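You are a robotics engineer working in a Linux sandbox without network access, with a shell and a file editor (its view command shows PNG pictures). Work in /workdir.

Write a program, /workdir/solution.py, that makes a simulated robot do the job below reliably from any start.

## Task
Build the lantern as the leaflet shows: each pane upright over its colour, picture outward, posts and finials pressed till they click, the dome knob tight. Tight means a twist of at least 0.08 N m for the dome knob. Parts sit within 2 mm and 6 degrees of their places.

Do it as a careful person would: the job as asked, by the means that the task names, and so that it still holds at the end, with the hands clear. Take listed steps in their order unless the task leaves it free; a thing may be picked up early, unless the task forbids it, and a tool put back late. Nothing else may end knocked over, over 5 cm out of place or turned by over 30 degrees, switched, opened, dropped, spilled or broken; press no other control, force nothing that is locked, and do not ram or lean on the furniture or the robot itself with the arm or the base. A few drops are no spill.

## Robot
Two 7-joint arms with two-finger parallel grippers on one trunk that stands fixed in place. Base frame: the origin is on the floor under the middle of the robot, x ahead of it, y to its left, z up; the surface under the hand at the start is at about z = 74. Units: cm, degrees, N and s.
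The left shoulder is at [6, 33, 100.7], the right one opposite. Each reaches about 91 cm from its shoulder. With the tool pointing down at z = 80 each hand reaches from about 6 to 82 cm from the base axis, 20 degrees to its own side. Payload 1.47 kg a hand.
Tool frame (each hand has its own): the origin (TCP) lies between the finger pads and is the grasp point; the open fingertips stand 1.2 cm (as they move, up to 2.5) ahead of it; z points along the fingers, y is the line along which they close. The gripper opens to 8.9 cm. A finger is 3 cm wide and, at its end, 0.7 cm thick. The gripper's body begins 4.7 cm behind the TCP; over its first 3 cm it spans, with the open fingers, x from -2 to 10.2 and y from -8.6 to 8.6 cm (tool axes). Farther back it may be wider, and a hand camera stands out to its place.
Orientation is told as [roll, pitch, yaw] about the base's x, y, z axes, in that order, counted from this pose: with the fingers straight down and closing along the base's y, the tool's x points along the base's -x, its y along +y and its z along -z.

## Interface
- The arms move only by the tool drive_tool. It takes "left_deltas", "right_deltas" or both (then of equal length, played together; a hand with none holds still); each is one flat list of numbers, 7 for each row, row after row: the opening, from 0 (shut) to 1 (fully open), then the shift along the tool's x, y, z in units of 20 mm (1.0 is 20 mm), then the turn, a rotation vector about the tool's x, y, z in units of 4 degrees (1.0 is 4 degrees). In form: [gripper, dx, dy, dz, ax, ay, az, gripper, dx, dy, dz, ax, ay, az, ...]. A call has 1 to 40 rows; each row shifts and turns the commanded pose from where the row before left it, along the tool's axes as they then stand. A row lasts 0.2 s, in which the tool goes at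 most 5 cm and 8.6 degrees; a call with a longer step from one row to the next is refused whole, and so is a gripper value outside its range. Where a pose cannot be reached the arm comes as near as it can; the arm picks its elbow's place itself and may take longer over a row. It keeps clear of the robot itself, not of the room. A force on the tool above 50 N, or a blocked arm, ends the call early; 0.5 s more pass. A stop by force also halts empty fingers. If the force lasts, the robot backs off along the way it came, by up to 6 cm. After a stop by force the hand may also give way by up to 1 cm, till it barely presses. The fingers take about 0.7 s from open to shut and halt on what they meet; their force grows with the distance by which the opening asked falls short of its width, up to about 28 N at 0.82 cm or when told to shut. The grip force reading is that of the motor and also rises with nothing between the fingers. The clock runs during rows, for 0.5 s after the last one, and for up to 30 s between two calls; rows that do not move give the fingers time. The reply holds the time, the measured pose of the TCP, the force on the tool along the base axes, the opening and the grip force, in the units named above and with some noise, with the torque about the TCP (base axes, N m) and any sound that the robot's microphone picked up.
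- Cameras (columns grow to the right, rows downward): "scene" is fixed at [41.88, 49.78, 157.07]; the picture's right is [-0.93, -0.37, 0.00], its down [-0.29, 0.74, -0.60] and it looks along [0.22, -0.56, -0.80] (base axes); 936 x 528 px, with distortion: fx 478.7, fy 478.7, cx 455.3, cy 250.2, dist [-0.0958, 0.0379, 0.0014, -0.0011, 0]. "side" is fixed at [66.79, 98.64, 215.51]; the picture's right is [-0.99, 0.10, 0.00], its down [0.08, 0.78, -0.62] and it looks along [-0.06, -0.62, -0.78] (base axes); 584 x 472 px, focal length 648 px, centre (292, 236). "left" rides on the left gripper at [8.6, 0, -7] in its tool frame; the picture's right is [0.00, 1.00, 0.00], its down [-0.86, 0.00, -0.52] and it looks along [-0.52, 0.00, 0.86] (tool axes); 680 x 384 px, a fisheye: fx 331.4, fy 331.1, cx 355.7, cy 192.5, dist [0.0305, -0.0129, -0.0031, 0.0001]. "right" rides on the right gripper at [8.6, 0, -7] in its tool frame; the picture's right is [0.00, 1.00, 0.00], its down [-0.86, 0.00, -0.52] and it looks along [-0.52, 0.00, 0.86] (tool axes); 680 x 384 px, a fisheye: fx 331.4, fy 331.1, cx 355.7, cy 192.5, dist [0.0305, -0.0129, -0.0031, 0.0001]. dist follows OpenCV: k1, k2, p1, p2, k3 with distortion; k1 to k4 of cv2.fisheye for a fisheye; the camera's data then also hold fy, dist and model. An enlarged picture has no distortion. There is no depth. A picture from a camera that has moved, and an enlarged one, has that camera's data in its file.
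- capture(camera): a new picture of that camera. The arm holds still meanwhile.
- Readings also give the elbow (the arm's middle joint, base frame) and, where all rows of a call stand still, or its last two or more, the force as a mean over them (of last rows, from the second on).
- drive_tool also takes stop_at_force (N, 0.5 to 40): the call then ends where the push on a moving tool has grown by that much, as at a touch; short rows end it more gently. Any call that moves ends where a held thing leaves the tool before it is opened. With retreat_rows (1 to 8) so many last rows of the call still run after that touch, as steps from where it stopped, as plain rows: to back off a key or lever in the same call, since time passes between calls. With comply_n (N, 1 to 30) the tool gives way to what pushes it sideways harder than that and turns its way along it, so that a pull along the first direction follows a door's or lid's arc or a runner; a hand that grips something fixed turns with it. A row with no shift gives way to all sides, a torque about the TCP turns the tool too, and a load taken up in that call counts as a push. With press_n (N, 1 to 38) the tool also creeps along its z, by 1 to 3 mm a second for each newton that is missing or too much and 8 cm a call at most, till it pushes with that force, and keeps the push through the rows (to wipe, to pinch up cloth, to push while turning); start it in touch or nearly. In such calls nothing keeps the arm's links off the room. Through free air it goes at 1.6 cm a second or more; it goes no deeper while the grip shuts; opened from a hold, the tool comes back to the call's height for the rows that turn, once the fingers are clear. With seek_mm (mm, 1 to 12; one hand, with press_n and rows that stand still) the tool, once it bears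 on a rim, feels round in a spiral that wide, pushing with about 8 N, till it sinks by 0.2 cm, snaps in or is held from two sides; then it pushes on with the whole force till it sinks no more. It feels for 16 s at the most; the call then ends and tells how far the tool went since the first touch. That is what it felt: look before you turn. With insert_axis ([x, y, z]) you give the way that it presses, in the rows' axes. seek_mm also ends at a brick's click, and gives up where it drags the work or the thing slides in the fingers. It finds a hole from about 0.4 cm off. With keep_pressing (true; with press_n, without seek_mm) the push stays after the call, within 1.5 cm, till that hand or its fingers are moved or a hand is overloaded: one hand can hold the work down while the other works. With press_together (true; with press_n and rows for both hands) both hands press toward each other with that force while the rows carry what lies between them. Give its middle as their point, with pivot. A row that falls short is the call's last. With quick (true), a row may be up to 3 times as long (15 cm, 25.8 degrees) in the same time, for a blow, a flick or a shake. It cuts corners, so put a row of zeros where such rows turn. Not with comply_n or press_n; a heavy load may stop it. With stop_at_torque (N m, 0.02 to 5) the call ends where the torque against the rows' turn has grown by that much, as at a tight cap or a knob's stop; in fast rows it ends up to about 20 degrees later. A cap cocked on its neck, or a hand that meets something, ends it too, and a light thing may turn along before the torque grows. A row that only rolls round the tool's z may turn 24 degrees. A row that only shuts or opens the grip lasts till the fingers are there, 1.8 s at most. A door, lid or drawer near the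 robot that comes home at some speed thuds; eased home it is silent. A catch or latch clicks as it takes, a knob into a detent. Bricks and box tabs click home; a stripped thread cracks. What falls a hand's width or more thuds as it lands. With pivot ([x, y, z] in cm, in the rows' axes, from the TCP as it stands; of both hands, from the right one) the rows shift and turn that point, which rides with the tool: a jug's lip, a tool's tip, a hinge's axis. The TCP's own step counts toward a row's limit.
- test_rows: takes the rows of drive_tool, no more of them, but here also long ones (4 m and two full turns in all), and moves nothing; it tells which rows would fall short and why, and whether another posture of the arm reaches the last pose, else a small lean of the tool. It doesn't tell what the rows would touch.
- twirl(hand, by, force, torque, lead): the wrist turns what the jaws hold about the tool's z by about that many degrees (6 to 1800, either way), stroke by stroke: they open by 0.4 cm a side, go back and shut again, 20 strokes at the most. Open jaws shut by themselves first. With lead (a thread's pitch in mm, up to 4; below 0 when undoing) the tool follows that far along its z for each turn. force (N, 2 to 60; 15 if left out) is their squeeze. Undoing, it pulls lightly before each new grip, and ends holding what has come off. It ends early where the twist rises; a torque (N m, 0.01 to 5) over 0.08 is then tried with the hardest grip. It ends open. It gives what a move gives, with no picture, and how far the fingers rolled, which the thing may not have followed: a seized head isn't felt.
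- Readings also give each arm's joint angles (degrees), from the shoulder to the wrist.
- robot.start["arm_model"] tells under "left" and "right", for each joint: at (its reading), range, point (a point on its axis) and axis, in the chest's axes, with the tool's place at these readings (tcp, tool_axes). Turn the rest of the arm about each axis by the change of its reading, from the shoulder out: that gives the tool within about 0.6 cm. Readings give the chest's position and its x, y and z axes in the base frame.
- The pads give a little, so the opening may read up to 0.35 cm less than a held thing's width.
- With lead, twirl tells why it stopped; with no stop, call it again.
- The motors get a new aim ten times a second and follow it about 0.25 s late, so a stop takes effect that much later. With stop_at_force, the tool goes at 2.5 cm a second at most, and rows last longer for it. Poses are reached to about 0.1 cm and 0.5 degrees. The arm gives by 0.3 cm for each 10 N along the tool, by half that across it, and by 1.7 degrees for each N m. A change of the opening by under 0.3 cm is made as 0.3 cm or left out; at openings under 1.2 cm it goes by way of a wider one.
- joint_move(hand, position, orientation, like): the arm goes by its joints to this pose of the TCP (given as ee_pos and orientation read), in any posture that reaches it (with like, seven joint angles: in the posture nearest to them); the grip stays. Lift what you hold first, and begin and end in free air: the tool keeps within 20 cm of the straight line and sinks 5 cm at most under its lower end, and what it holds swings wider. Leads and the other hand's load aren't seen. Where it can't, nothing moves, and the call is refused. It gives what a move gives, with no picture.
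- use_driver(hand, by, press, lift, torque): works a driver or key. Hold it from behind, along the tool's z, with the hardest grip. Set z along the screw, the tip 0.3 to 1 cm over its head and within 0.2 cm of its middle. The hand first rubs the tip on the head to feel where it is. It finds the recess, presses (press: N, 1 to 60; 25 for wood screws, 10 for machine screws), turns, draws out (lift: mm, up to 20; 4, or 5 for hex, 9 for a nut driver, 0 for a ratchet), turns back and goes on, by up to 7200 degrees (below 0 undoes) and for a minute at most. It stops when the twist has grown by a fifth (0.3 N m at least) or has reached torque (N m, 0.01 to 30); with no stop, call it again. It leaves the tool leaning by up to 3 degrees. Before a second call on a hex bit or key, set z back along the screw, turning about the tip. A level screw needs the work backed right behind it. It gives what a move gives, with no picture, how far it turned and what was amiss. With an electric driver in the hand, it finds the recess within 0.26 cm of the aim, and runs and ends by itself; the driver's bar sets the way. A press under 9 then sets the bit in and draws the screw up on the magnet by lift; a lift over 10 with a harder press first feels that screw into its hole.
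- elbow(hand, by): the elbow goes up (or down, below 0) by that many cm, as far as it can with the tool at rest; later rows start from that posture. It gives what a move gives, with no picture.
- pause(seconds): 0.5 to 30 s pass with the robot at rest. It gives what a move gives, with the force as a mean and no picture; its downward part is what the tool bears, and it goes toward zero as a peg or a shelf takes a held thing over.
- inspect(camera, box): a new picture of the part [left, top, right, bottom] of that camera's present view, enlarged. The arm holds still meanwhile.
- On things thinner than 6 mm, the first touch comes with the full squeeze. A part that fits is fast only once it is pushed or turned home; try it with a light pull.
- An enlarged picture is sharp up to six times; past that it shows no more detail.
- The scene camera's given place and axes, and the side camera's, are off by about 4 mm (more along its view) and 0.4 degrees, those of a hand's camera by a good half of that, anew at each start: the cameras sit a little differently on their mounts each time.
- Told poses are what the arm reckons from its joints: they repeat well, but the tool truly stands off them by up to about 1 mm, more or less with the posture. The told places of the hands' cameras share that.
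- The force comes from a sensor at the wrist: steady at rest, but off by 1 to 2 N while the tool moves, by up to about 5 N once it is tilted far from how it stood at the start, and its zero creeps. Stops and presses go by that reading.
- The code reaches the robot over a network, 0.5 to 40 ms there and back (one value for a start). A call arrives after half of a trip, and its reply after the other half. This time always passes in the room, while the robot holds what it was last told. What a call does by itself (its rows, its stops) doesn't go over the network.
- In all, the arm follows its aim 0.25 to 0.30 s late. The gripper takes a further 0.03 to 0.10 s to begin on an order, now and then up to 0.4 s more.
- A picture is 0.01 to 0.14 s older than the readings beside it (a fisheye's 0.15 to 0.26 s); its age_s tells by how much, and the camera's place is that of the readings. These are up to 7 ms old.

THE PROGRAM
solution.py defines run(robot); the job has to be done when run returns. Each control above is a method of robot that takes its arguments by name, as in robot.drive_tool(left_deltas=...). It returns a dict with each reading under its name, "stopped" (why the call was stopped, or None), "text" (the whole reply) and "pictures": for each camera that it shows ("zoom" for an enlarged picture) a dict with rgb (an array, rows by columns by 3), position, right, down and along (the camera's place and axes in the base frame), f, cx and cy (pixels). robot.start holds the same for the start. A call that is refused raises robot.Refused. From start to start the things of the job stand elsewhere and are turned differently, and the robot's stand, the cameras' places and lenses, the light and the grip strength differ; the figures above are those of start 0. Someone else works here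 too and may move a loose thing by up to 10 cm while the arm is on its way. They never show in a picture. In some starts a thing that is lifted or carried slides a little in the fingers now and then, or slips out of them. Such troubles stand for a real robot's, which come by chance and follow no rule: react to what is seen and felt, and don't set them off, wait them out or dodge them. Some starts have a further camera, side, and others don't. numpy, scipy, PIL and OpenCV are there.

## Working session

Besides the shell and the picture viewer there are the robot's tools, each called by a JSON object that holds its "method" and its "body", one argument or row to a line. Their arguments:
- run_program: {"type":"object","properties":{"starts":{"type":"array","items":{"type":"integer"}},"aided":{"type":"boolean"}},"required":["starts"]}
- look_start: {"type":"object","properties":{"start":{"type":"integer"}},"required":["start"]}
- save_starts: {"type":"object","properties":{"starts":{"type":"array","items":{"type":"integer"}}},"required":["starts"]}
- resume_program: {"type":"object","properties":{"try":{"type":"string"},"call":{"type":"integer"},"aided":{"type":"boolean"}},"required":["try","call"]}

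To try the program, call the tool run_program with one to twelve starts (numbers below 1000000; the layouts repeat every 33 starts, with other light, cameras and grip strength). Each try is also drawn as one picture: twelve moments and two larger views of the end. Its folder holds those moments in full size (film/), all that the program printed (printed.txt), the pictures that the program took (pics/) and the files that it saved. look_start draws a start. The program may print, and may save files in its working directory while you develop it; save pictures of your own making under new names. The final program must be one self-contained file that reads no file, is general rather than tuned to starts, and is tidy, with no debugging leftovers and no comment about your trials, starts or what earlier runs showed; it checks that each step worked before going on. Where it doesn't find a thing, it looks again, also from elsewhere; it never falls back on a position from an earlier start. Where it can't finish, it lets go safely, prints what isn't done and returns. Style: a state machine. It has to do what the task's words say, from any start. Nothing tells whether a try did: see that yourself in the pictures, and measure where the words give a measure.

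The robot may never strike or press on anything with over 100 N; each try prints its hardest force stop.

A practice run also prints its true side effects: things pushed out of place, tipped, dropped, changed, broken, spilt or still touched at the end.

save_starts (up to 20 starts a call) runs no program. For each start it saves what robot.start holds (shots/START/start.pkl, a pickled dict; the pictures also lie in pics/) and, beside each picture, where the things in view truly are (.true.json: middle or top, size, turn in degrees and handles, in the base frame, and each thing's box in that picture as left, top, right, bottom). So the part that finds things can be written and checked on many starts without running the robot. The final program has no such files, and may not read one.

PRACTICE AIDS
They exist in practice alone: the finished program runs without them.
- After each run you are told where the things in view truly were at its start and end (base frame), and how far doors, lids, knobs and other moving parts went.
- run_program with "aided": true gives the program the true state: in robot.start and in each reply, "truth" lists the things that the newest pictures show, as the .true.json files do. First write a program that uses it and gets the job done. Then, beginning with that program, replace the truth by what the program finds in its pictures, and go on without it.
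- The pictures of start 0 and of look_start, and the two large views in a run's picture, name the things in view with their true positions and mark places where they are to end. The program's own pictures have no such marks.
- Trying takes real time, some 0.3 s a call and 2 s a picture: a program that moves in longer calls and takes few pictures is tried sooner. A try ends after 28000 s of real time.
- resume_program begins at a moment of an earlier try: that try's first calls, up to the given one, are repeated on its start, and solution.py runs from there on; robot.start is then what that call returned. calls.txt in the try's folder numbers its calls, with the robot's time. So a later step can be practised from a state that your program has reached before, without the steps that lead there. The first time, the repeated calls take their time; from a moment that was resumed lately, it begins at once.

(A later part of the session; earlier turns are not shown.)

```bash
cd /workdir && wc -l dev/src/*.py && cat dev/src/00_head.py dev/src/10_arm.py
```

```text
   176 dev/src/00_head.py
   281 dev/src/10_arm.py
   139 dev/src/20_view.py
   193 dev/src/30_shapes.py
   106 dev/src/40_fit.py
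   196 dev/src/45_search.py
   326 dev/src/50_bench.py
   177 dev/src/60_pilot.py
   360 dev/src/65_plan.py
   361 dev/src/70_builder.py
  2315 total
"""Builds the festival lantern as its leaflet shows.

The job is a state machine (see Builder.run): survey the table, set the tea light, press in the
posts, slide in the panes, put on the roof, press on the finials, screw on the knob, check, park.
Every part is found by fitting a model of it to pictures of the hand cameras, is looked at again
just before it is gripped, is measured in the fingers before it is joined, and is checked after.
Units are cm, degrees and N. A pose is a 4 x 4 matrix in the robot's base frame.
"""
import collections
import contextlib
import functools
import itertools
from dataclasses import dataclass, replace
from enum import Enum, auto

import cv2
import numpy as np
from scipy.spatial.transform import Rotation

X, Y, Z = np.eye(3)
NO_BOXES = np.zeros((0, 4, 4))


class Trouble(Exception):
    """A step did not go as planned; the state machine looks again and retries."""


# ---------------------------------------------------------------------------------------------
# Geometry
# ---------------------------------------------------------------------------------------------

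def unit(v):
    v = np.asarray(v, float)
    return v / (np.linalg.norm(v, axis=-1, keepdims=True) + 1e-12)


def norm(v):
    return float(np.linalg.norm(v))


def spin(vector):
    """Rotation matrix of a rotation vector in degrees."""
    return cv2.Rodrigues(np.radians(np.asarray(vector, float)))[0]


def spin_of(matrix):
    """Rotation vector, in degrees, of a rotation matrix."""
    return Rotation.from_matrix(matrix).as_rotvec(degrees=True)


def angle(a, b):
    return float(np.degrees(np.arctan2(norm(np.cross(a, b)), np.dot(a, b))))


def arc(a, b):
    """Rotation vector of the shortest turn from direction a to direction b."""
    return unit(np.cross(a, b)) * angle(a, b)


def heading(v):
    return float(np.degrees(np.arctan2(v[1], v[0])))


def level(degrees):
    """The horizontal unit vector with this heading."""
    return np.array([np.cos(np.radians(degrees)), np.sin(np.radians(degrees)), 0.0])


def wrap(degrees, period=360.0):
    return (degrees + period / 2) % period - period / 2


def frame(rotation=np.eye(3), position=(0, 0, 0)):
    pose = np.eye(4)
    pose[:3, :3], pose[:3, 3] = rotation, position
    return pose


def axes(y, z):
    """Rotation with this z axis and with its y axis as near y as can be."""
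    z = unit(z)
    x = unit(np.cross(y, z))
    return np.column_stack([x, np.cross(z, x), z])


def rigid(pose):
    """The pose without the rounding errors that would otherwise build up in it."""
    return frame(axes(pose[:3, 1], pose[:3, 2]), pose[:3, 3])


def inv(pose):
    return frame(pose[:3, :3].T, -pose[:3, :3].T @ pose[:3, 3])


def apply(pose, points):
    return np.asarray(points, float) @ pose[:3, :3].T + pose[:3, 3]


def moved(pose, shift):
    return frame(pose[:3, :3], pose[:3, 3] + shift)


def backed(pose, distance):
    """The pose drawn back along its own z axis."""
    return moved(pose, -distance * pose[:3, 2])


def nudged(pose, change):
    """The pose shifted by change[:3] and turned by change[3:], both in its own axes."""
    return pose @ frame(spin(change[3:]), change[:3])


def flat(v):
    return np.array([v[0], v[1], 0.0])


def gap(a, b):
    """Horizontal distance between two poses."""
    return norm(a[:2, 3] - b[:2, 3])


def ramp(value, off, on):
    return np.clip((value - off) / (on - off), 0, 1)


def box(low, high):
    """A box is the matrix that takes the cube from -1 to 1 onto it; a pose times a box is a box."""
    low, high = np.array(low, float), np.array(high, float)
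    return frame(np.diag(np.abs(high - low) / 2), (low + high) / 2)


def column(half_x, half_y, bottom, top):
    return box((-half_x, -half_y, bottom), (half_x, half_y, top))


def grown(boxes, margin):
    sizes = np.linalg.norm(boxes[:, :3, :3], axis=1, keepdims=True)
    boxes = boxes.copy()
    boxes[:, :3, :3] *= np.maximum(sizes + margin, 0.01) / sizes
    return boxes


def swept(poses, boxes):
    """The boxes at each of the poses."""
    return (np.array(poses)[:, None] @ boxes).reshape(-1, 4, 4)


def heights(boxes):
    """The heights of the lowest and the highest corner of the boxes."""
    middles, halves = boxes[:, 2, 3], np.abs(boxes[:, 2, :3]).sum(1)
    return float((middles - halves).min()), float((middles + halves).max())


def clearance(first, second):
    """The least gap between two sets of boxes, by their separating axes, up to 3 cm."""
    a, b = first[:, :3], second[:, :3]
    between = a[:, None, :, 3] - b[None, :, :, 3]
    spans = np.abs(a[:, None, :, :3]).sum(-1) + np.abs(b[None, :, :, :3]).sum(-1)
    i, j = np.nonzero((np.abs(between) < spans + 3.0).all(-1))
    a, b = a[i, :, :3].swapaxes(1, 2), b[j, :, :3].swapaxes(1, 2)
    crossed = np.cross(a[:, :, None], b[:, None]).reshape(-1, 9, 3)
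    directions = unit(np.concatenate([a, b, crossed + 1e-6 * a[:, :1]], 1))
    extents = np.abs(directions @ np.concatenate([a, b], 1).swapaxes(1, 2)).sum(-1)
    gaps = np.abs(directions @ between[i, j][..., None])[..., 0] - extents
    return float(gaps.max(-1).min(initial=3.0))


def hidden(eye, points, boxes, inside=True):
    """Which of the points lie behind one of the boxes, or inside one."""
    into = np.linalg.inv(boxes)
    start = (into[:, :3, :3] @ eye + into[:, :3, 3])[:, None]
    way = (points - eye) @ into[:, :3, :3].swapaxes(1, 2) + 1e-9
    one, other = (-1 - start) / way, (1 - start) / way
    enter, leave = np.minimum(one, other).max(-1), np.maximum(one, other).min(-1)
    return ((enter < leave) & (enter > 0) & ((enter if inside else leave) < 1)).any(0)


# ---------------------------------------------------------------------------------------------
# The arms
# ---------------------------------------------------------------------------------------------

TOOL_DOWN = np.diag([-1.0, 1.0, -1.0])
FULL_OPENING = 8.9
GIVE = 0.01  # cm that a feeling hand moves aside for each N that pushes it sideways
LENS = frame(np.column_stack([Y, [-0.8558, 0, -0.5173], [-0.5173, 0, 0.8558]]), (8.57, 0, -7.1))


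def aimed(turn, lean=0.0):
    """A rotation of the tool, pointing down. Below 0 it leans to the side of its camera."""
    return spin(Z * turn) @ spin(Y * lean) @ TOOL_DOWN


def fingertip(opening):
    """How far ahead of the TCP the fingertips stand."""
    return float(np.sqrt(5.5 ** 2 - (opening / 2 - 0.9) ** 2) - 3.0)


def gripper(opening):
    """The gripper as boxes in the tool frame. The first SEEN_BOXES show in its camera's pictures."""
    tip, half = fingertip(opening), opening / 2
    finger = [(1.5, 0.0, 0.7, -3.9, 0.0), (0.75, 0.7, 1.35, -3.9, -0.8),
              (1.3, 0.2, 2.6, -5.8, -3.7), (1.3, 2.0, 5.2, -10.5, -5.3)]
    boxes = [box((-x, side * (half + inner), tip + back), (x, side * (half + outer), tip + front))
             for x, inner, outer, back, front in finger for side in (-1, 1)]
    boxes += [column(2.6, 5.2, -8.0, -4.7), column(3.75, 5.2, -19.0, -8.0),
              column(5.0, 5.0, -30.0, -19.0), box((-5.5, -1.6, -12.2), (-3.2, 1.6, -7.8)),
              box((7.3, -2.2, -10.2), (11.1, 2.2, -6.2)), box((3.7, -1.0, -13.0), (8.0, 1.0, -9.0))]
    return np.array(boxes)


SEEN_BOXES = 9


class Chain:
    """Kinematics of one arm, from the model that the robot gives."""

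    def __init__(self, model, chest):
        self.at = np.array(model["at"])
        self.range = np.array(model["range"])
        self.points = apply(chest, model["point"])
        self.axes = unit(np.array(model["axis"]) @ chest[:3, :3].T)
        tool = np.array(model["tool_axes"]).T
        self.tool = chest @ frame(axes(tool[:, 1], tool[:, 2]), model["tcp"])
        shoulder, elbow, wrist = self.points[[0, 3, 5]]
        self.shoulder = shoulder
        self.roll_sense = np.sign(self.axes[6] @ self.tool[:3, 2])
        self.length = norm(elbow - shoulder) + norm(wrist - elbow)
        local = apply(inv(self.tool), wrist)
        self.wrist_back, self.wrist_aside = -local[2], norm(local[:2])

    def forward(self, joints):
        """The tool's pose, and a point and the direction of every joint's axis."""
        pose, points, directions = np.eye(4), [], []
        for point, axis, change in zip(self.points, self.axes, joints - self.at):
            points.append(apply(pose, point))
            directions.append(pose[:3, :3] @ axis)
            rotation = spin(axis * change)
            pose = pose @ frame(rotation, point - rotation @ point)
        return pose @ self.tool, np.array(points), np.array(directions)

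    def solve(self, goal, joints):
        """The joint angles next to the given ones that reach the goal, or None."""
        for _ in range(25):
            pose, points, directions = self.forward(joints)
            error = np.r_[(goal[:3, 3] - pose[:3, 3]) / 25,
                          np.radians(spin_of(goal[:3, :3] @ pose[:3, :3].T))]
            if norm(error) < 0.004:
                return joints
            jacobian = np.vstack([np.cross(directions, pose[:3, 3] - points).T / 25, directions.T])
            step = jacobian.T @ np.linalg.solve(jacobian @ jacobian.T + 0.002 * np.eye(6), error)
            joints = joints + np.degrees(step) / max(1.0, np.abs(step).max() / 0.3)
        return None

    def follow(self, poses, joints):
        """The joint angles at the end of these poses, as far as they can be foreseen, or None."""
        for pose in poses[::-4][::-1]:
            joints = self.solve(pose, joints)
            if joints is None:
                break
        return joints

    def within_reach(self, pose):
        """The pose, drawn toward the shoulder if the arm is too short for it."""
        inward = unit(flat(self.shoulder - pose[:3, 3]))
        for _ in range(8):
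            pose = moved(pose, inward * max(0.0, 1.5 - self.slack(pose)))
        return pose

    def slack(self, pose):
        """How many cm the arm has to spare in length with the tool at this pose."""
        back = pose[:3, 3] - self.wrist_back * pose[:3, 2] - self.shoulder
        along = back @ pose[:3, 2]
        across = norm(back - along * pose[:3, 2]) - self.wrist_aside
        return self.length - float(np.hypot(along, across))

    def effort(self, *poses):
        """How awkward these poses are: with the arm stretched or folded, or the wrist near the
        end of its roll or bent back."""
        slack = min(self.slack(pose) for pose in poses)
        if slack < 1.5:
            return np.inf
        elbow = apply(inv(poses[0]), self.shoulder * (1, 1.35, 1.2)) + Z * self.wrist_back
        return (ramp(slack, 6, 1.5) - 0.02 * slack + 4 * ramp(slack, 30, 44)
                + 1.5 * ramp(abs(heading(elbow)), 45, 0) + 8 * ramp(angle(elbow, -Z), 95, 160))


def blend(start, goal, extra_roll=0.0, shift=4.0, turn=7.5):
    """Poses from start to goal in even steps: a straight line, the shortest tilt, and a roll."""
    tilt = arc(start[:3, 2], goal[:3, 2])
    roll = spin_of((spin(tilt) @ start[:3, :3]).T @ goal[:3, :3])[2] + extra_roll
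    way = goal[:3, 3] - start[:3, 3]
    count = max(1, int(np.ceil(max(norm(way) / shift, np.hypot(norm(tilt), roll) / turn) - 1e-6)))
    return [frame(spin(tilt * k) @ start[:3, :3] @ spin(Z * roll * k), start[:3, 3] + way * k)
            for k in np.arange(1, count + 1) / count]


def thinned(poses, count):
    """At most so many of the poses, evenly spread and with the last."""
    return poses[::-1 - len(poses) // count][::-1]


def leeway(pose):
    """The pose, after a roll to each side that an arm at the end of its range cannot make."""
    return [nudged(pose, (0, 0, 0, 0, 0, roll)) for roll in (-6, 6, 0)]


class Link:
    """The calls to the robot, with the newest readings and a count of the clicks heard."""

    def __init__(self, robot):
        self.robot = robot
        self.readings = dict(robot.start)
        self.clicks = 0

    def call(self, name, **arguments):
        try:
            reply = getattr(self.robot, name)(**arguments)
        except self.robot.Refused as refusal:
            raise Trouble(f"{name} was refused: {refusal}") from None
        if "t" in reply:
            self.readings = reply
        self.clicks += any(sound in str(reply.get("heard")) for sound in ("snap", "click"))
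        return reply


class Hand:
    """One arm with its gripper and camera, and the part that it holds."""

    def __init__(self, link, name):
        self.link, self.name = link, name
        self.side = 1 if name == "left" else -1
        start = link.readings
        chest = frame(np.array(start["chest axes"]).T, start["chest position"])
        self.chain = Chain(link.robot.start["arm_model"][name], chest)
        self.camera = link.call("capture", camera=name)["pictures"][name]
        self.mount, self.gain = np.eye(4), np.ones(3)
        self.opening = self.width
        self.part, self.hold, self.held_width = None, None, 0.0
        self.zero = np.zeros(3)
        self.parked = False

    def reading(self, key):
        return self.link.readings[f"{self.name}_{key}"]

    @property
    def pose(self):
        turn = Rotation.from_euler("xyz", self.reading("orientation"), degrees=True).as_matrix()
        return frame(turn @ TOOL_DOWN, self.reading("ee_pos"))

    @property
    def joints(self):
        return np.array(self.reading("joint angles"))

    @property
    def width(self):
        return self.reading("finger_gap")

    @property
    def body(self):
        """The boxes of the gripper, as wide as it is told to be, in the tool frame."""
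        return gripper(self.width if self.part else self.opening)

    @property
    def load(self):
        """The boxes of the part that it holds, in the tool frame."""
        return self.hold @ self.part.shape.boxes if self.part else NO_BOXES

    @property
    def force(self):
        """The force on the tool since it was last tared."""
        mean = self.link.readings.get(f"{self.name}_mean force", self.reading("force"))
        return np.array(mean) - self.zero

    def tare(self):
        self.zero = self.zero + self.force

    def rows(self, poses):
        """The argument of drive_tool or test_rows that leads through these poses."""
        values = []
        for before, after in zip(poses, poses[1:]):
            step = inv(before) @ after
            values += [min(self.opening / FULL_OPENING, 1.0), *(step[:3, 3] / 2),
                       *(spin_of(step[:3, :3]) / 4)]
        return {f"{self.name}_deltas": [round(float(value), 6) for value in values]}

    def can_follow(self, poses):
        """Asks the robot whether the arm can go through these poses from where it is."""
        with contextlib.suppress(Trouble):
            reply = self.link.call("test_rows", **self.rows([self.pose, *poses]))
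            return "fall short" not in reply["text"]
        return False

    def drive(self, poses, rest=2, **options):
        """Goes through the poses and rests for some rows. Tells why it stopped early, if it did."""
        poses = [self.pose, *poses]
        poses += poses[-1:] * rest
        for first in range(0, len(poses) - 1, 40):
            reply = self.link.call("drive_tool", **self.rows(poses[first:first + 41]), **options)
            if self.part:
                self.part.pose = self.pose @ self.hold
                if self.width < self.held_width / 2:
                    part, self.part = self.part, None
                    raise Trouble(f"the {part.shape.name} slipped out of the fingers")
            if reply["stopped"]:
                return reply["stopped"]
        return None

    def swing(self, goal, joints):
        """Goes to the goal by the joints, in the posture nearest to the given one."""
        turn = Rotation.from_matrix(goal[:3, :3] @ TOOL_DOWN).as_euler("xyz", degrees=True)
        self.link.call("joint_move", hand=self.name, position=goal[:3, 3].tolist(),
                       orientation=turn.tolist(), like=joints)

    def shift(self, way, step=2.0, **options):
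        return self.drive(blend(self.pose, moved(self.pose, way), shift=step), **options)

    def grip(self, opening):
        self.opening = opening
        self.drive([], rest=4)

    def let_go(self, opening, distance):
        """Opens the fingers and backs off along them."""
        self.part = None
        self.grip(min(opening, FULL_OPENING))
        self.drive(blend(self.pose, backed(self.pose, distance), shift=1.2), rest=4)

    def settle(self, goal, tolerance=0.04):
        """Makes a short move in free air, and corrects what error is left of it."""
        for _ in range(4):
            error = inv(goal) @ self.pose
            if norm(error[:3, 3]) < tolerance and norm(spin_of(error[:3, :3])) < 7 * tolerance:
                return
            if self.drive(blend(self.pose, goal, shift=0.5, turn=2.0), rest=3, stop_at_force=10):
                raise Trouble(f"the {self.name} hand has met something")
        if norm(goal[:3, 3] - self.pose[:3, 3]) > tolerance + 0.2:
            raise Trouble(f"the {self.name} hand falls short of its goal")

    def feel_down(self, depth, limit, step=0.12):
        """Goes down step by step, giving way to the sides, till it is so deep, pushes with the
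        limit or hears a click. Tells how much of the depth is left."""
        floor, clicks = self.pose[2, 3] - depth, self.link.clicks
        for _ in range(60):
            left, push = self.pose[2, 3] - floor, max(self.force[2], 0.0)
            if left < 0.04 or push > limit or self.link.clicks > clicks:
                break
            down = min(step, left + 0.02) + min(0.012 * push, 0.02 * (limit - push))
            guard = {"stop_at_force": limit + 2} if step > 0.25 else {}
            if self.shift(GIVE * flat(self.force) - Z * down, step=0.5, **guard) and not guard:
                break
        return self.pose[2, 3] - floor

    def ease(self):
        """Backs off upward till the tool no longer pushes."""
        for _ in range(6):
            if self.force[2] < 1.0:
                return
            self.shift(GIVE * flat(self.force) + Z * (0.04 * self.force[2] + 0.02))
```

```bash
cd /workdir && cat dev/src/20_view.py dev/src/30_shapes.py
```

```text
# ---------------------------------------------------------------------------------------------
# Pictures
# ---------------------------------------------------------------------------------------------

FINEST = 36  # pixels per cm; the models are no truer than that
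MAT_COLOUR = np.array([0.79, 1.0, 0.83])
CREAM = np.array([0.355, 0.34, 0.305])

# How much a pixel has of each tint, from its channels as shares of the brightest one.
TINTS = {
    "gold": lambda r, g, b, light: ramp(np.minimum(r, g) - b - 0.35 * abs(r - g), 0.18, 0.28),
    "yellow": lambda r, g, b, light: ramp(np.minimum(r, g) - b, 0.1, 0.2) * ramp(g, 0.66, 0.76),
    "red": lambda r, g, b, light: ramp(r - g - 1.5 * np.maximum(g - b, 0), 0.22, 0.38),
    "blue": lambda r, g, b, light: ramp(b - r, 0.15, 0.3) * ramp(b - g, 0.0, 0.1),
    "green": lambda r, g, b, light: ramp(g - r, 0.25, 0.36) * ramp(g - b, 0.0, 0.1),
    "wood": lambda r, g, b, light: ramp(r - b, 0.08, 0.16) * ramp(r - g, 0.36, 0.26),
    "mat": lambda r, g, b, light: ramp(g - r, 0.03, 0.1) * ramp(g - b, 0.0, 0.05),
    "pale": lambda r, g, b, light: (ramp(np.ptp([r, g, b], 0), 0.3, 0.2) * ramp(g - r, 0.1, 0.04)
                                    * ramp(light, 0.15, 0.25)),
    "white": lambda r, g, b, light: ramp(np.ptp([r, g, b], 0), 0.15, 0.07) * ramp(light, 0.25, 0.4),
    "bright": lambda *pixel: np.max([TINTS[name](*pixel) for name in ("white", *SIDES)], 0)
}


class View:
    """A picture by a hand's camera. The camera's pose is corrected by the hand's mount."""

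    def __init__(self, picture, hand):
        self.picture, self.hand, self.tool = picture, hand, hand.pose
        self.fingers = self.tool @ gripper(hand.width)[:SEEN_BOXES]
        self.load = hand.part.boxes if hand.part else NO_BOXES
        self.maps = {}

    @property
    def pose(self):
        return self.tool @ LENS @ self.hand.mount

    @property
    def eye(self):
        return self.pose[:3, 3]

    def map(self, name):
        """The picture in balanced colours ("colour"), or how much of a tint each pixel has."""
        if name == "colour" and name not in self.maps:
            smooth = cv2.GaussianBlur(self.picture["rgb"].astype(np.float32), (0, 0), 0.8)
            gain = self.hand.gain.astype(np.float32)
            self.maps[name] = np.minimum(smooth * gain / 255, gain.min())
        elif name not in self.maps:
            light = self.map("colour").max(-1)
            shares = np.moveaxis(self.map("colour"), -1, 0) / (light + 0.04)
            self.maps[name] = TINTS[name](*shares, light)
        return self.maps[name]

    def pixels(self, points):
        return lens_pixels(self.picture, apply(inv(self.pose), points))

    def shows(self, pixels, margin):
        size = np.array(self.picture["rgb"].shape[1::-1])
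        return ((pixels >= margin) & (pixels <= size - 1 - margin)).all(-1)

    def hues(self, points, blockers):
        """How the colour differs from cream at those of the points that the picture shows."""
        pixels = self.pixels(points)
        colours = sample(self.map("colour"), pixels[None])[0]
        covered = hidden(self.eye, points, np.concatenate([self.fingers, blockers]))
        hues = colours / (colours.sum(1, keepdims=True) + 1e-6) - CREAM
        return hues[self.shows(pixels, 2) & ~covered]

    def painted(self, boxes):
        """An image with the height of the highest box's top wherever the picture shows a box."""
        ring = along_sides([(-1, -1), (1, -1), (1, 1), (-1, 1)], 6)
        faces = [np.insert(ring, axis, side, axis=1) for axis in range(3) for side in (-1, 1)]
        image = np.zeros(self.picture["rgb"].shape[:2], np.float32)
        for one in sorted(boxes[:, None], key=lambda one: heights(one)[1]):
            for face in self.pixels(apply(one[0], faces)):
                cv2.fillPoly(image, [np.round(face).astype(np.int32)], heights(one)[1])
        return image


def along_sides(corners, count):
    """So many points on each side of a polygon."""
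    corners = np.array(corners, float)
    points = np.linspace(corners, np.roll(corners, -1, 0), count, endpoint=False, axis=1)
    return points.reshape(-1, corners.shape[-1])


def lens_pixels(camera, points):
    """Pixel coordinates of points that are given in the camera's own axes."""
    x, y, z = np.moveaxis(points, -1, 0)
    radius = np.hypot(x, y) + 1e-9
    theta = np.arctan2(radius, z)
    if camera.get("model") == "fisheye":
        bent = theta * np.polyval([*camera["dist"][::-1], 1.0], np.minimum(theta, 1.3) ** 2)
    else:
        bent = np.tan(np.minimum(theta, 1.45))
    return np.stack([camera["cx"] + camera["f"] * x * bent / radius,
                     camera["cy"] + camera.get("fy", camera["f"]) * y * bent / radius], -1)


def sample(image, pixels, border=cv2.BORDER_REPLICATE):
    """The image's values at a grid of pixel coordinates."""
    return cv2.remap(image, pixels.astype(np.float32), None, cv2.INTER_LINEAR, borderMode=border)


def white_balance(views):
    """The gains that give the mat its known colour in these pictures of one camera."""
    pixels = np.concatenate([view.picture["rgb"].reshape(-1, 3) for view in views]).astype(float)
    greenish = pixels[(pixels[:, 1] > 1.07 * pixels[:, [0, 2]].max(1)) & (pixels[:, 1] > 50)]
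    if len(greenish) < 1000:
        raise Trouble("the mat is not to be seen")
    colour = np.median(greenish, 0)
    return MAT_COLOUR * colour[1] / colour


def reduced(picture, focal):
    """The picture scaled down to this focal length, if its own is longer."""
    scale = min(1.0, focal / picture["f"])
    rgb = cv2.resize(picture["rgb"], None, fx=scale, fy=scale, interpolation=cv2.INTER_AREA)
    return {"rgb": rgb, "f": picture["f"] * scale,
            **{key: (picture[key] + 0.5) * scale - 0.5 for key in ("cx", "cy")}}


def snap(hand):
    return View(hand.link.call("capture", camera=hand.name)["pictures"][hand.name], hand)


def zoom(hand, points, margin=1.0):
    """An enlarged picture by the hand's camera of the points and so many cm around them."""
    camera = hand.camera
    local = apply(inv(hand.pose @ LENS @ hand.mount), np.reshape(points, (-1, 3)))
    pixels = lens_pixels(camera, local)
    pad = margin * camera["f"] / np.linalg.norm(local, axis=1).min()
    height, width = camera["rgb"].shape[:2]
    low = np.clip(pixels.min(0) - pad, 0, [width - 40, height - 40])
    high = np.clip(pixels.max(0) + pad, low + 40, [width, height])
    reply = hand.link.call("inspect", camera=hand.name, box=[int(v) for v in (*low, *high)])
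    return View(reduced(reply["pictures"]["zoom"], FINEST * local[:, 2].mean()), hand)


# ---------------------------------------------------------------------------------------------
# Models of the things. Each has its origin in the middle of its underside, and z up.
# ---------------------------------------------------------------------------------------------

@dataclass(eq=False)
class Shape:
    """What a kind of thing looks like and how much room it takes. A part also has a width at which
    it is gripped, and a tint that the points of its core have from every side."""

    name: str
    boxes: list
    edges: list = ()
    width: float = 0.0
    tint: str = None
    core: np.ndarray = None
    profile: list = None

    def __post_init__(self):
        self.boxes = np.array(self.boxes)
        self.middle = self.boxes[0][:3, 3]


@dataclass(eq=False)
class Thing:
    """A thing in the room. A part that is built in has its seat, which is its pose on the base,
    and is fast unless it has yet to be pressed or screwed home."""

    shape: Shape
    pose: np.ndarray = None
    seat: np.ndarray = None
    fast: bool = True

    @property
    def boxes(self):
        return self.pose @ self.shape.boxes

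    @property
    def middle(self):
        return apply(self.pose, self.shape.middle)

    @property
    def corners(self):
        cube = np.array(list(itertools.product((-1, 1), repeat=3)))
        return np.concatenate([apply(one, cube) for one in self.boxes])

    @property
    def tilt(self):
        return angle(self.pose[:3, 2], Z)

    @property
    def fallen(self):
        return self.tilt > 10

    @property
    def lies(self):
        return self.tilt > 45


def edge_samples(starts, ends, one, other, centre):
    """Points along edges, each with the normals of the edge's two faces and the way inward."""
    samples = []
    for start, end, first, second in zip(*(np.reshape(a, (-1, 3)) for a in (starts, ends, one, other))):
        length = norm(end - start)
        count = 1 if length < 0.28 else max(4, int(np.sqrt(length) * 7))
        for share in (np.arange(count) + 0.75) / (count + 0.5):
            point = start + share * (end - start)
            samples.append([point, first, second, centre - point])
    return np.array(samples)


def loft(tint, rings):
    """The edges of a body that is spanned by rings of corners, the lowest ring first."""
    rings = np.array(rings, float)
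    after = np.roll(rings, -1, 1)
    sides = after - rings
    faces = unit(np.cross(sides[:-1] + sides[1:], rings[1:] - rings[:-1]))
    cap = np.broadcast_to(Z, rings[:1].shape)
    layers = np.concatenate([-cap, faces, cap])
    return tint, edge_samples([*rings, *rings[:-1]], [*after, *rings[1:]], [*layers[:-1], *faces],
                              [*layers[1:], *np.roll(faces, 1, 1)], rings.mean((0, 1)))


def rectangle(half_x, half_y, z=0.0):
    return np.array([(-half_x, -half_y, z), (half_x, -half_y, z),
                     (half_x, half_y, z), (-half_x, half_y, z)])


def circle(radius, z=0.0, sides=48):
    return np.array([radius * level(360 * k / sides) + z * Z for k in range(sides)])


def core(*rings):
    """Points on rings, each given by its height and radius."""
    return np.concatenate([circle(radius, z, 8) for z, radius in rings])


def block(tint, half_x, half_y, bottom, top):
    return loft(tint, [rectangle(half_x, half_y, bottom), rectangle(half_x, half_y, top)])


def revolved(tint, profile):
    return loft(tint, [circle(radius, z) for z, radius in profile])


def marking(tint, corners, place):
    """The outline of a patch of colour in the plane z = 0 of the place."""
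    starts = apply(place, corners + 0.01 * Z)
    ends, normal = np.roll(starts, -1, 0), place[:3, 2]
    outward = 1e-3 * unit(np.cross(ends - starts, normal))
    return tint, edge_samples(starts, ends, outward + normal, outward - normal, starts.mean(0))


def turned(degrees, position=(0, 0, 0)):
    return frame(spin(Z * degrees), position)


SIDES = {"blue": 0, "green": 90, "red": 180, "yellow": 270}
QUARTERS = [turned(degrees) for degrees in SIDES.values()]
CORNER = 4.7
MAT_THICKNESS = 0.8

MAT = Shape("mat", [column(16.6, 34.1, 0.0, MAT_THICKNESS)],
            [marking("mat", rectangle(16.0, 33.5), turned(0, Z * MAT_THICKNESS))])
TABLE = Shape("table", [column(90.0, 120.0, -5.0, 0.0)])
LANTERN = Shape("lantern", [column(6.3, 6.3, 0.0, 15.5)])
LEAFLET = Shape("leaflet", [frame(spin(Y * 15)) @ box((-0.5, -23, 0), (14, 23, 32))])
POST_RACK = Shape("post rack", [column(2.4, 10.4, 0.0, 1.5)], [block("wood", 2.4, 10.4, 0.0, 1.5)])
PANE_RACK = Shape("pane rack", [column(2.6, 10.8, 0.0, 0.6), box((0.3, -10.8, 0), (1.4, 10.8, 2.2)),
                                box((-1.4, -10.8, 0), (-0.3, 10.8, 2.2))],
                  [block("wood", 2.6, 10.8, 0.0, 0.6)])

BASE = Shape("base", [column(6.2, 6.2, 0.0, 2.0)],
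             [marking(tint, rectangle(0.456, 3.5), turned(side) @ turned(0, (5.5, 0, 2.0)))
              for tint, side in SIDES.items()])

TEA_LIGHT_PROFILE = [(0.0, 1.9), (2.05, 1.9)]
TEA_LIGHT = Shape("tea light", [column(1.9, 1.9, 0.0, 2.05), column(0.5, 0.5, 2.05, 3.7)],
                  [revolved("pale", TEA_LIGHT_PROFILE)], 3.75,
                  "pale", core((0.2, 1.7), (1.85, 1.7), (2.8, 0.2)), TEA_LIGHT_PROFILE)


def post_edges():
    """The outline of a post, without the ends of its grooves, and that of its tenon."""
    _, body = loft("gold", [rectangle(half, half, z) for z, half in ((0, 0.8), (9.85, 0.8), (10, 0.72))])
    _, tenon = block("wood", 0.55, 0.55, -0.9, 0.0)
    return [("gold", body[np.abs(body[:, 0, :2]).min(1) > 0.3]), ("wood", tenon[tenon[:, 0, 2] < -0.1])]


POST = Shape("post", [column(0.8, 0.8, 0.0, 10.0), column(0.55, 0.55, -0.9, 0.0)], post_edges(), 1.6,
             "gold", core((0.3, 0.6), (2.5, 0.6), (7.5, 0.6), (9.7, 0.6)))


def pane_edges():
    """The outline of a pane, those of its four narrow faces, and that of its picture's field."""
    end = frame(np.column_stack([X, -Z, Y]), (0, 4.25, 4.95))
    field = np.array([(2.97, 1.05, 0), (2.97, 6.4, 0), (2.3, 7.45, 0), (0.85, 8.3, 0), (0, 9.1, 0)])
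    return [block(None, 0.15, 4.25, 0.0, 9.9),
            marking("pale", np.concatenate([field, field[-2::-1] * (-1, 1, 1)]),
                    frame(np.column_stack([Y, Z, X]), X * 0.15)),
            *(marking("pale", rectangle(0.15, half), flip @ place) for flip in FLIPS[::2]
              for half, place in ((4.25, turned(0, Z * 9.9)), (4.95, end)))]


# A pane's picture faces along x. Its border has the pane's colour, the field within is cream.
FLIPS = [frame(spin(axis * 180), Z * 4.95) @ turned(0, -Z * 4.95) for axis in (0 * X, Z, X, Y)]
PANE = Shape("pane", [column(0.15, 4.25, 0.0, 9.9)], pane_edges(), 0.3, "bright",
             along_sides([(0, -3.8, 0.45), (0, 3.8, 0.45), (0, 3.8, 9.45), (0, -3.8, 9.45)], 8))
PANE_BORDER = [(0.15, side * y, z) for side in (-1, 1)
               for y, z in ((3.9, 3.5), (3.9, 6.5), (2.7, 8.4), (2.2, 8.7), (3.4, 9.0))]
PANE_FIELD = [(0.15, side * y, z) for side in (-1, 1) for y, z in ((2.5, 1.5), (2.0, 1.4), (2.2, 6.6))]
PANE_HUES = {"green": (-0.5, 0.85, -0.35), "blue": (-0.65, -0.1, 0.75), "red": (0.8, -0.45, -0.35),
             "yellow": (0.5, 0.3, -0.8)}

ROOF = Shape("roof", [column(6.2, 6.2, 0.8, 1.4), column(3.7, 3.7, 0.0, 0.8), column(3.0, 3.0, 1.4, 3.0),
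                      column(1.7, 1.7, 3.0, 4.6), column(0.3, 0.3, 4.6, 5.6)],
             [block("red", 6.2, 6.2, 0.8, 1.4),
              *(marking("yellow", circle(0.25, sides=8), quarter @ turned(0, (4.66, y, 1.4)))
                for quarter in QUARTERS for y in (-1.82, 1.82))], 3.4,
             "red", np.concatenate([along_sides(rectangle(5.7, 5.7, 1.1), 6), core((4.2, 1.3))]))

FINIAL_PROFILE = [(0.0, 0.78), (0.1, 0.85), (0.55, 0.85), (1.0, 0.85), (1.2, 0.9), (1.45, 0.84),
                  (1.7, 0.72), (1.95, 0.57), (2.22, 0.36), (2.45, 0.19), (2.68, 0.11), (2.8, 0.08)]
FINIAL = Shape("finial", [column(0.85, 0.85, 0.0, 1.9), column(0.4, 0.4, 1.9, 2.8)],
               [revolved("gold", FINIAL_PROFILE)], 1.75,
               "gold", core((0.15, 0.7), (1.3, 0.7), (2.3, 0.1)), FINIAL_PROFILE)

KNOB_PROFILE = [(0.0, 1.3), (0.1, 1.37), (1.5, 1.37), (1.75, 1.4), (2.05, 1.3), (2.5, 1.0),
                (2.9, 0.7), (3.25, 0.3), (3.6, 0.17), (3.8, 0.1)]
KNOB = Shape("dome knob", [column(1.37, 1.37, 0.0, 2.6), column(0.7, 0.7, 2.6, 3.8)],
             [revolved("gold", KNOB_PROFILE)], 2.8,
             "gold", core((0.15, 1.2), (1.8, 1.2), (3.1, 0.2)), KNOB_PROFILE)
```

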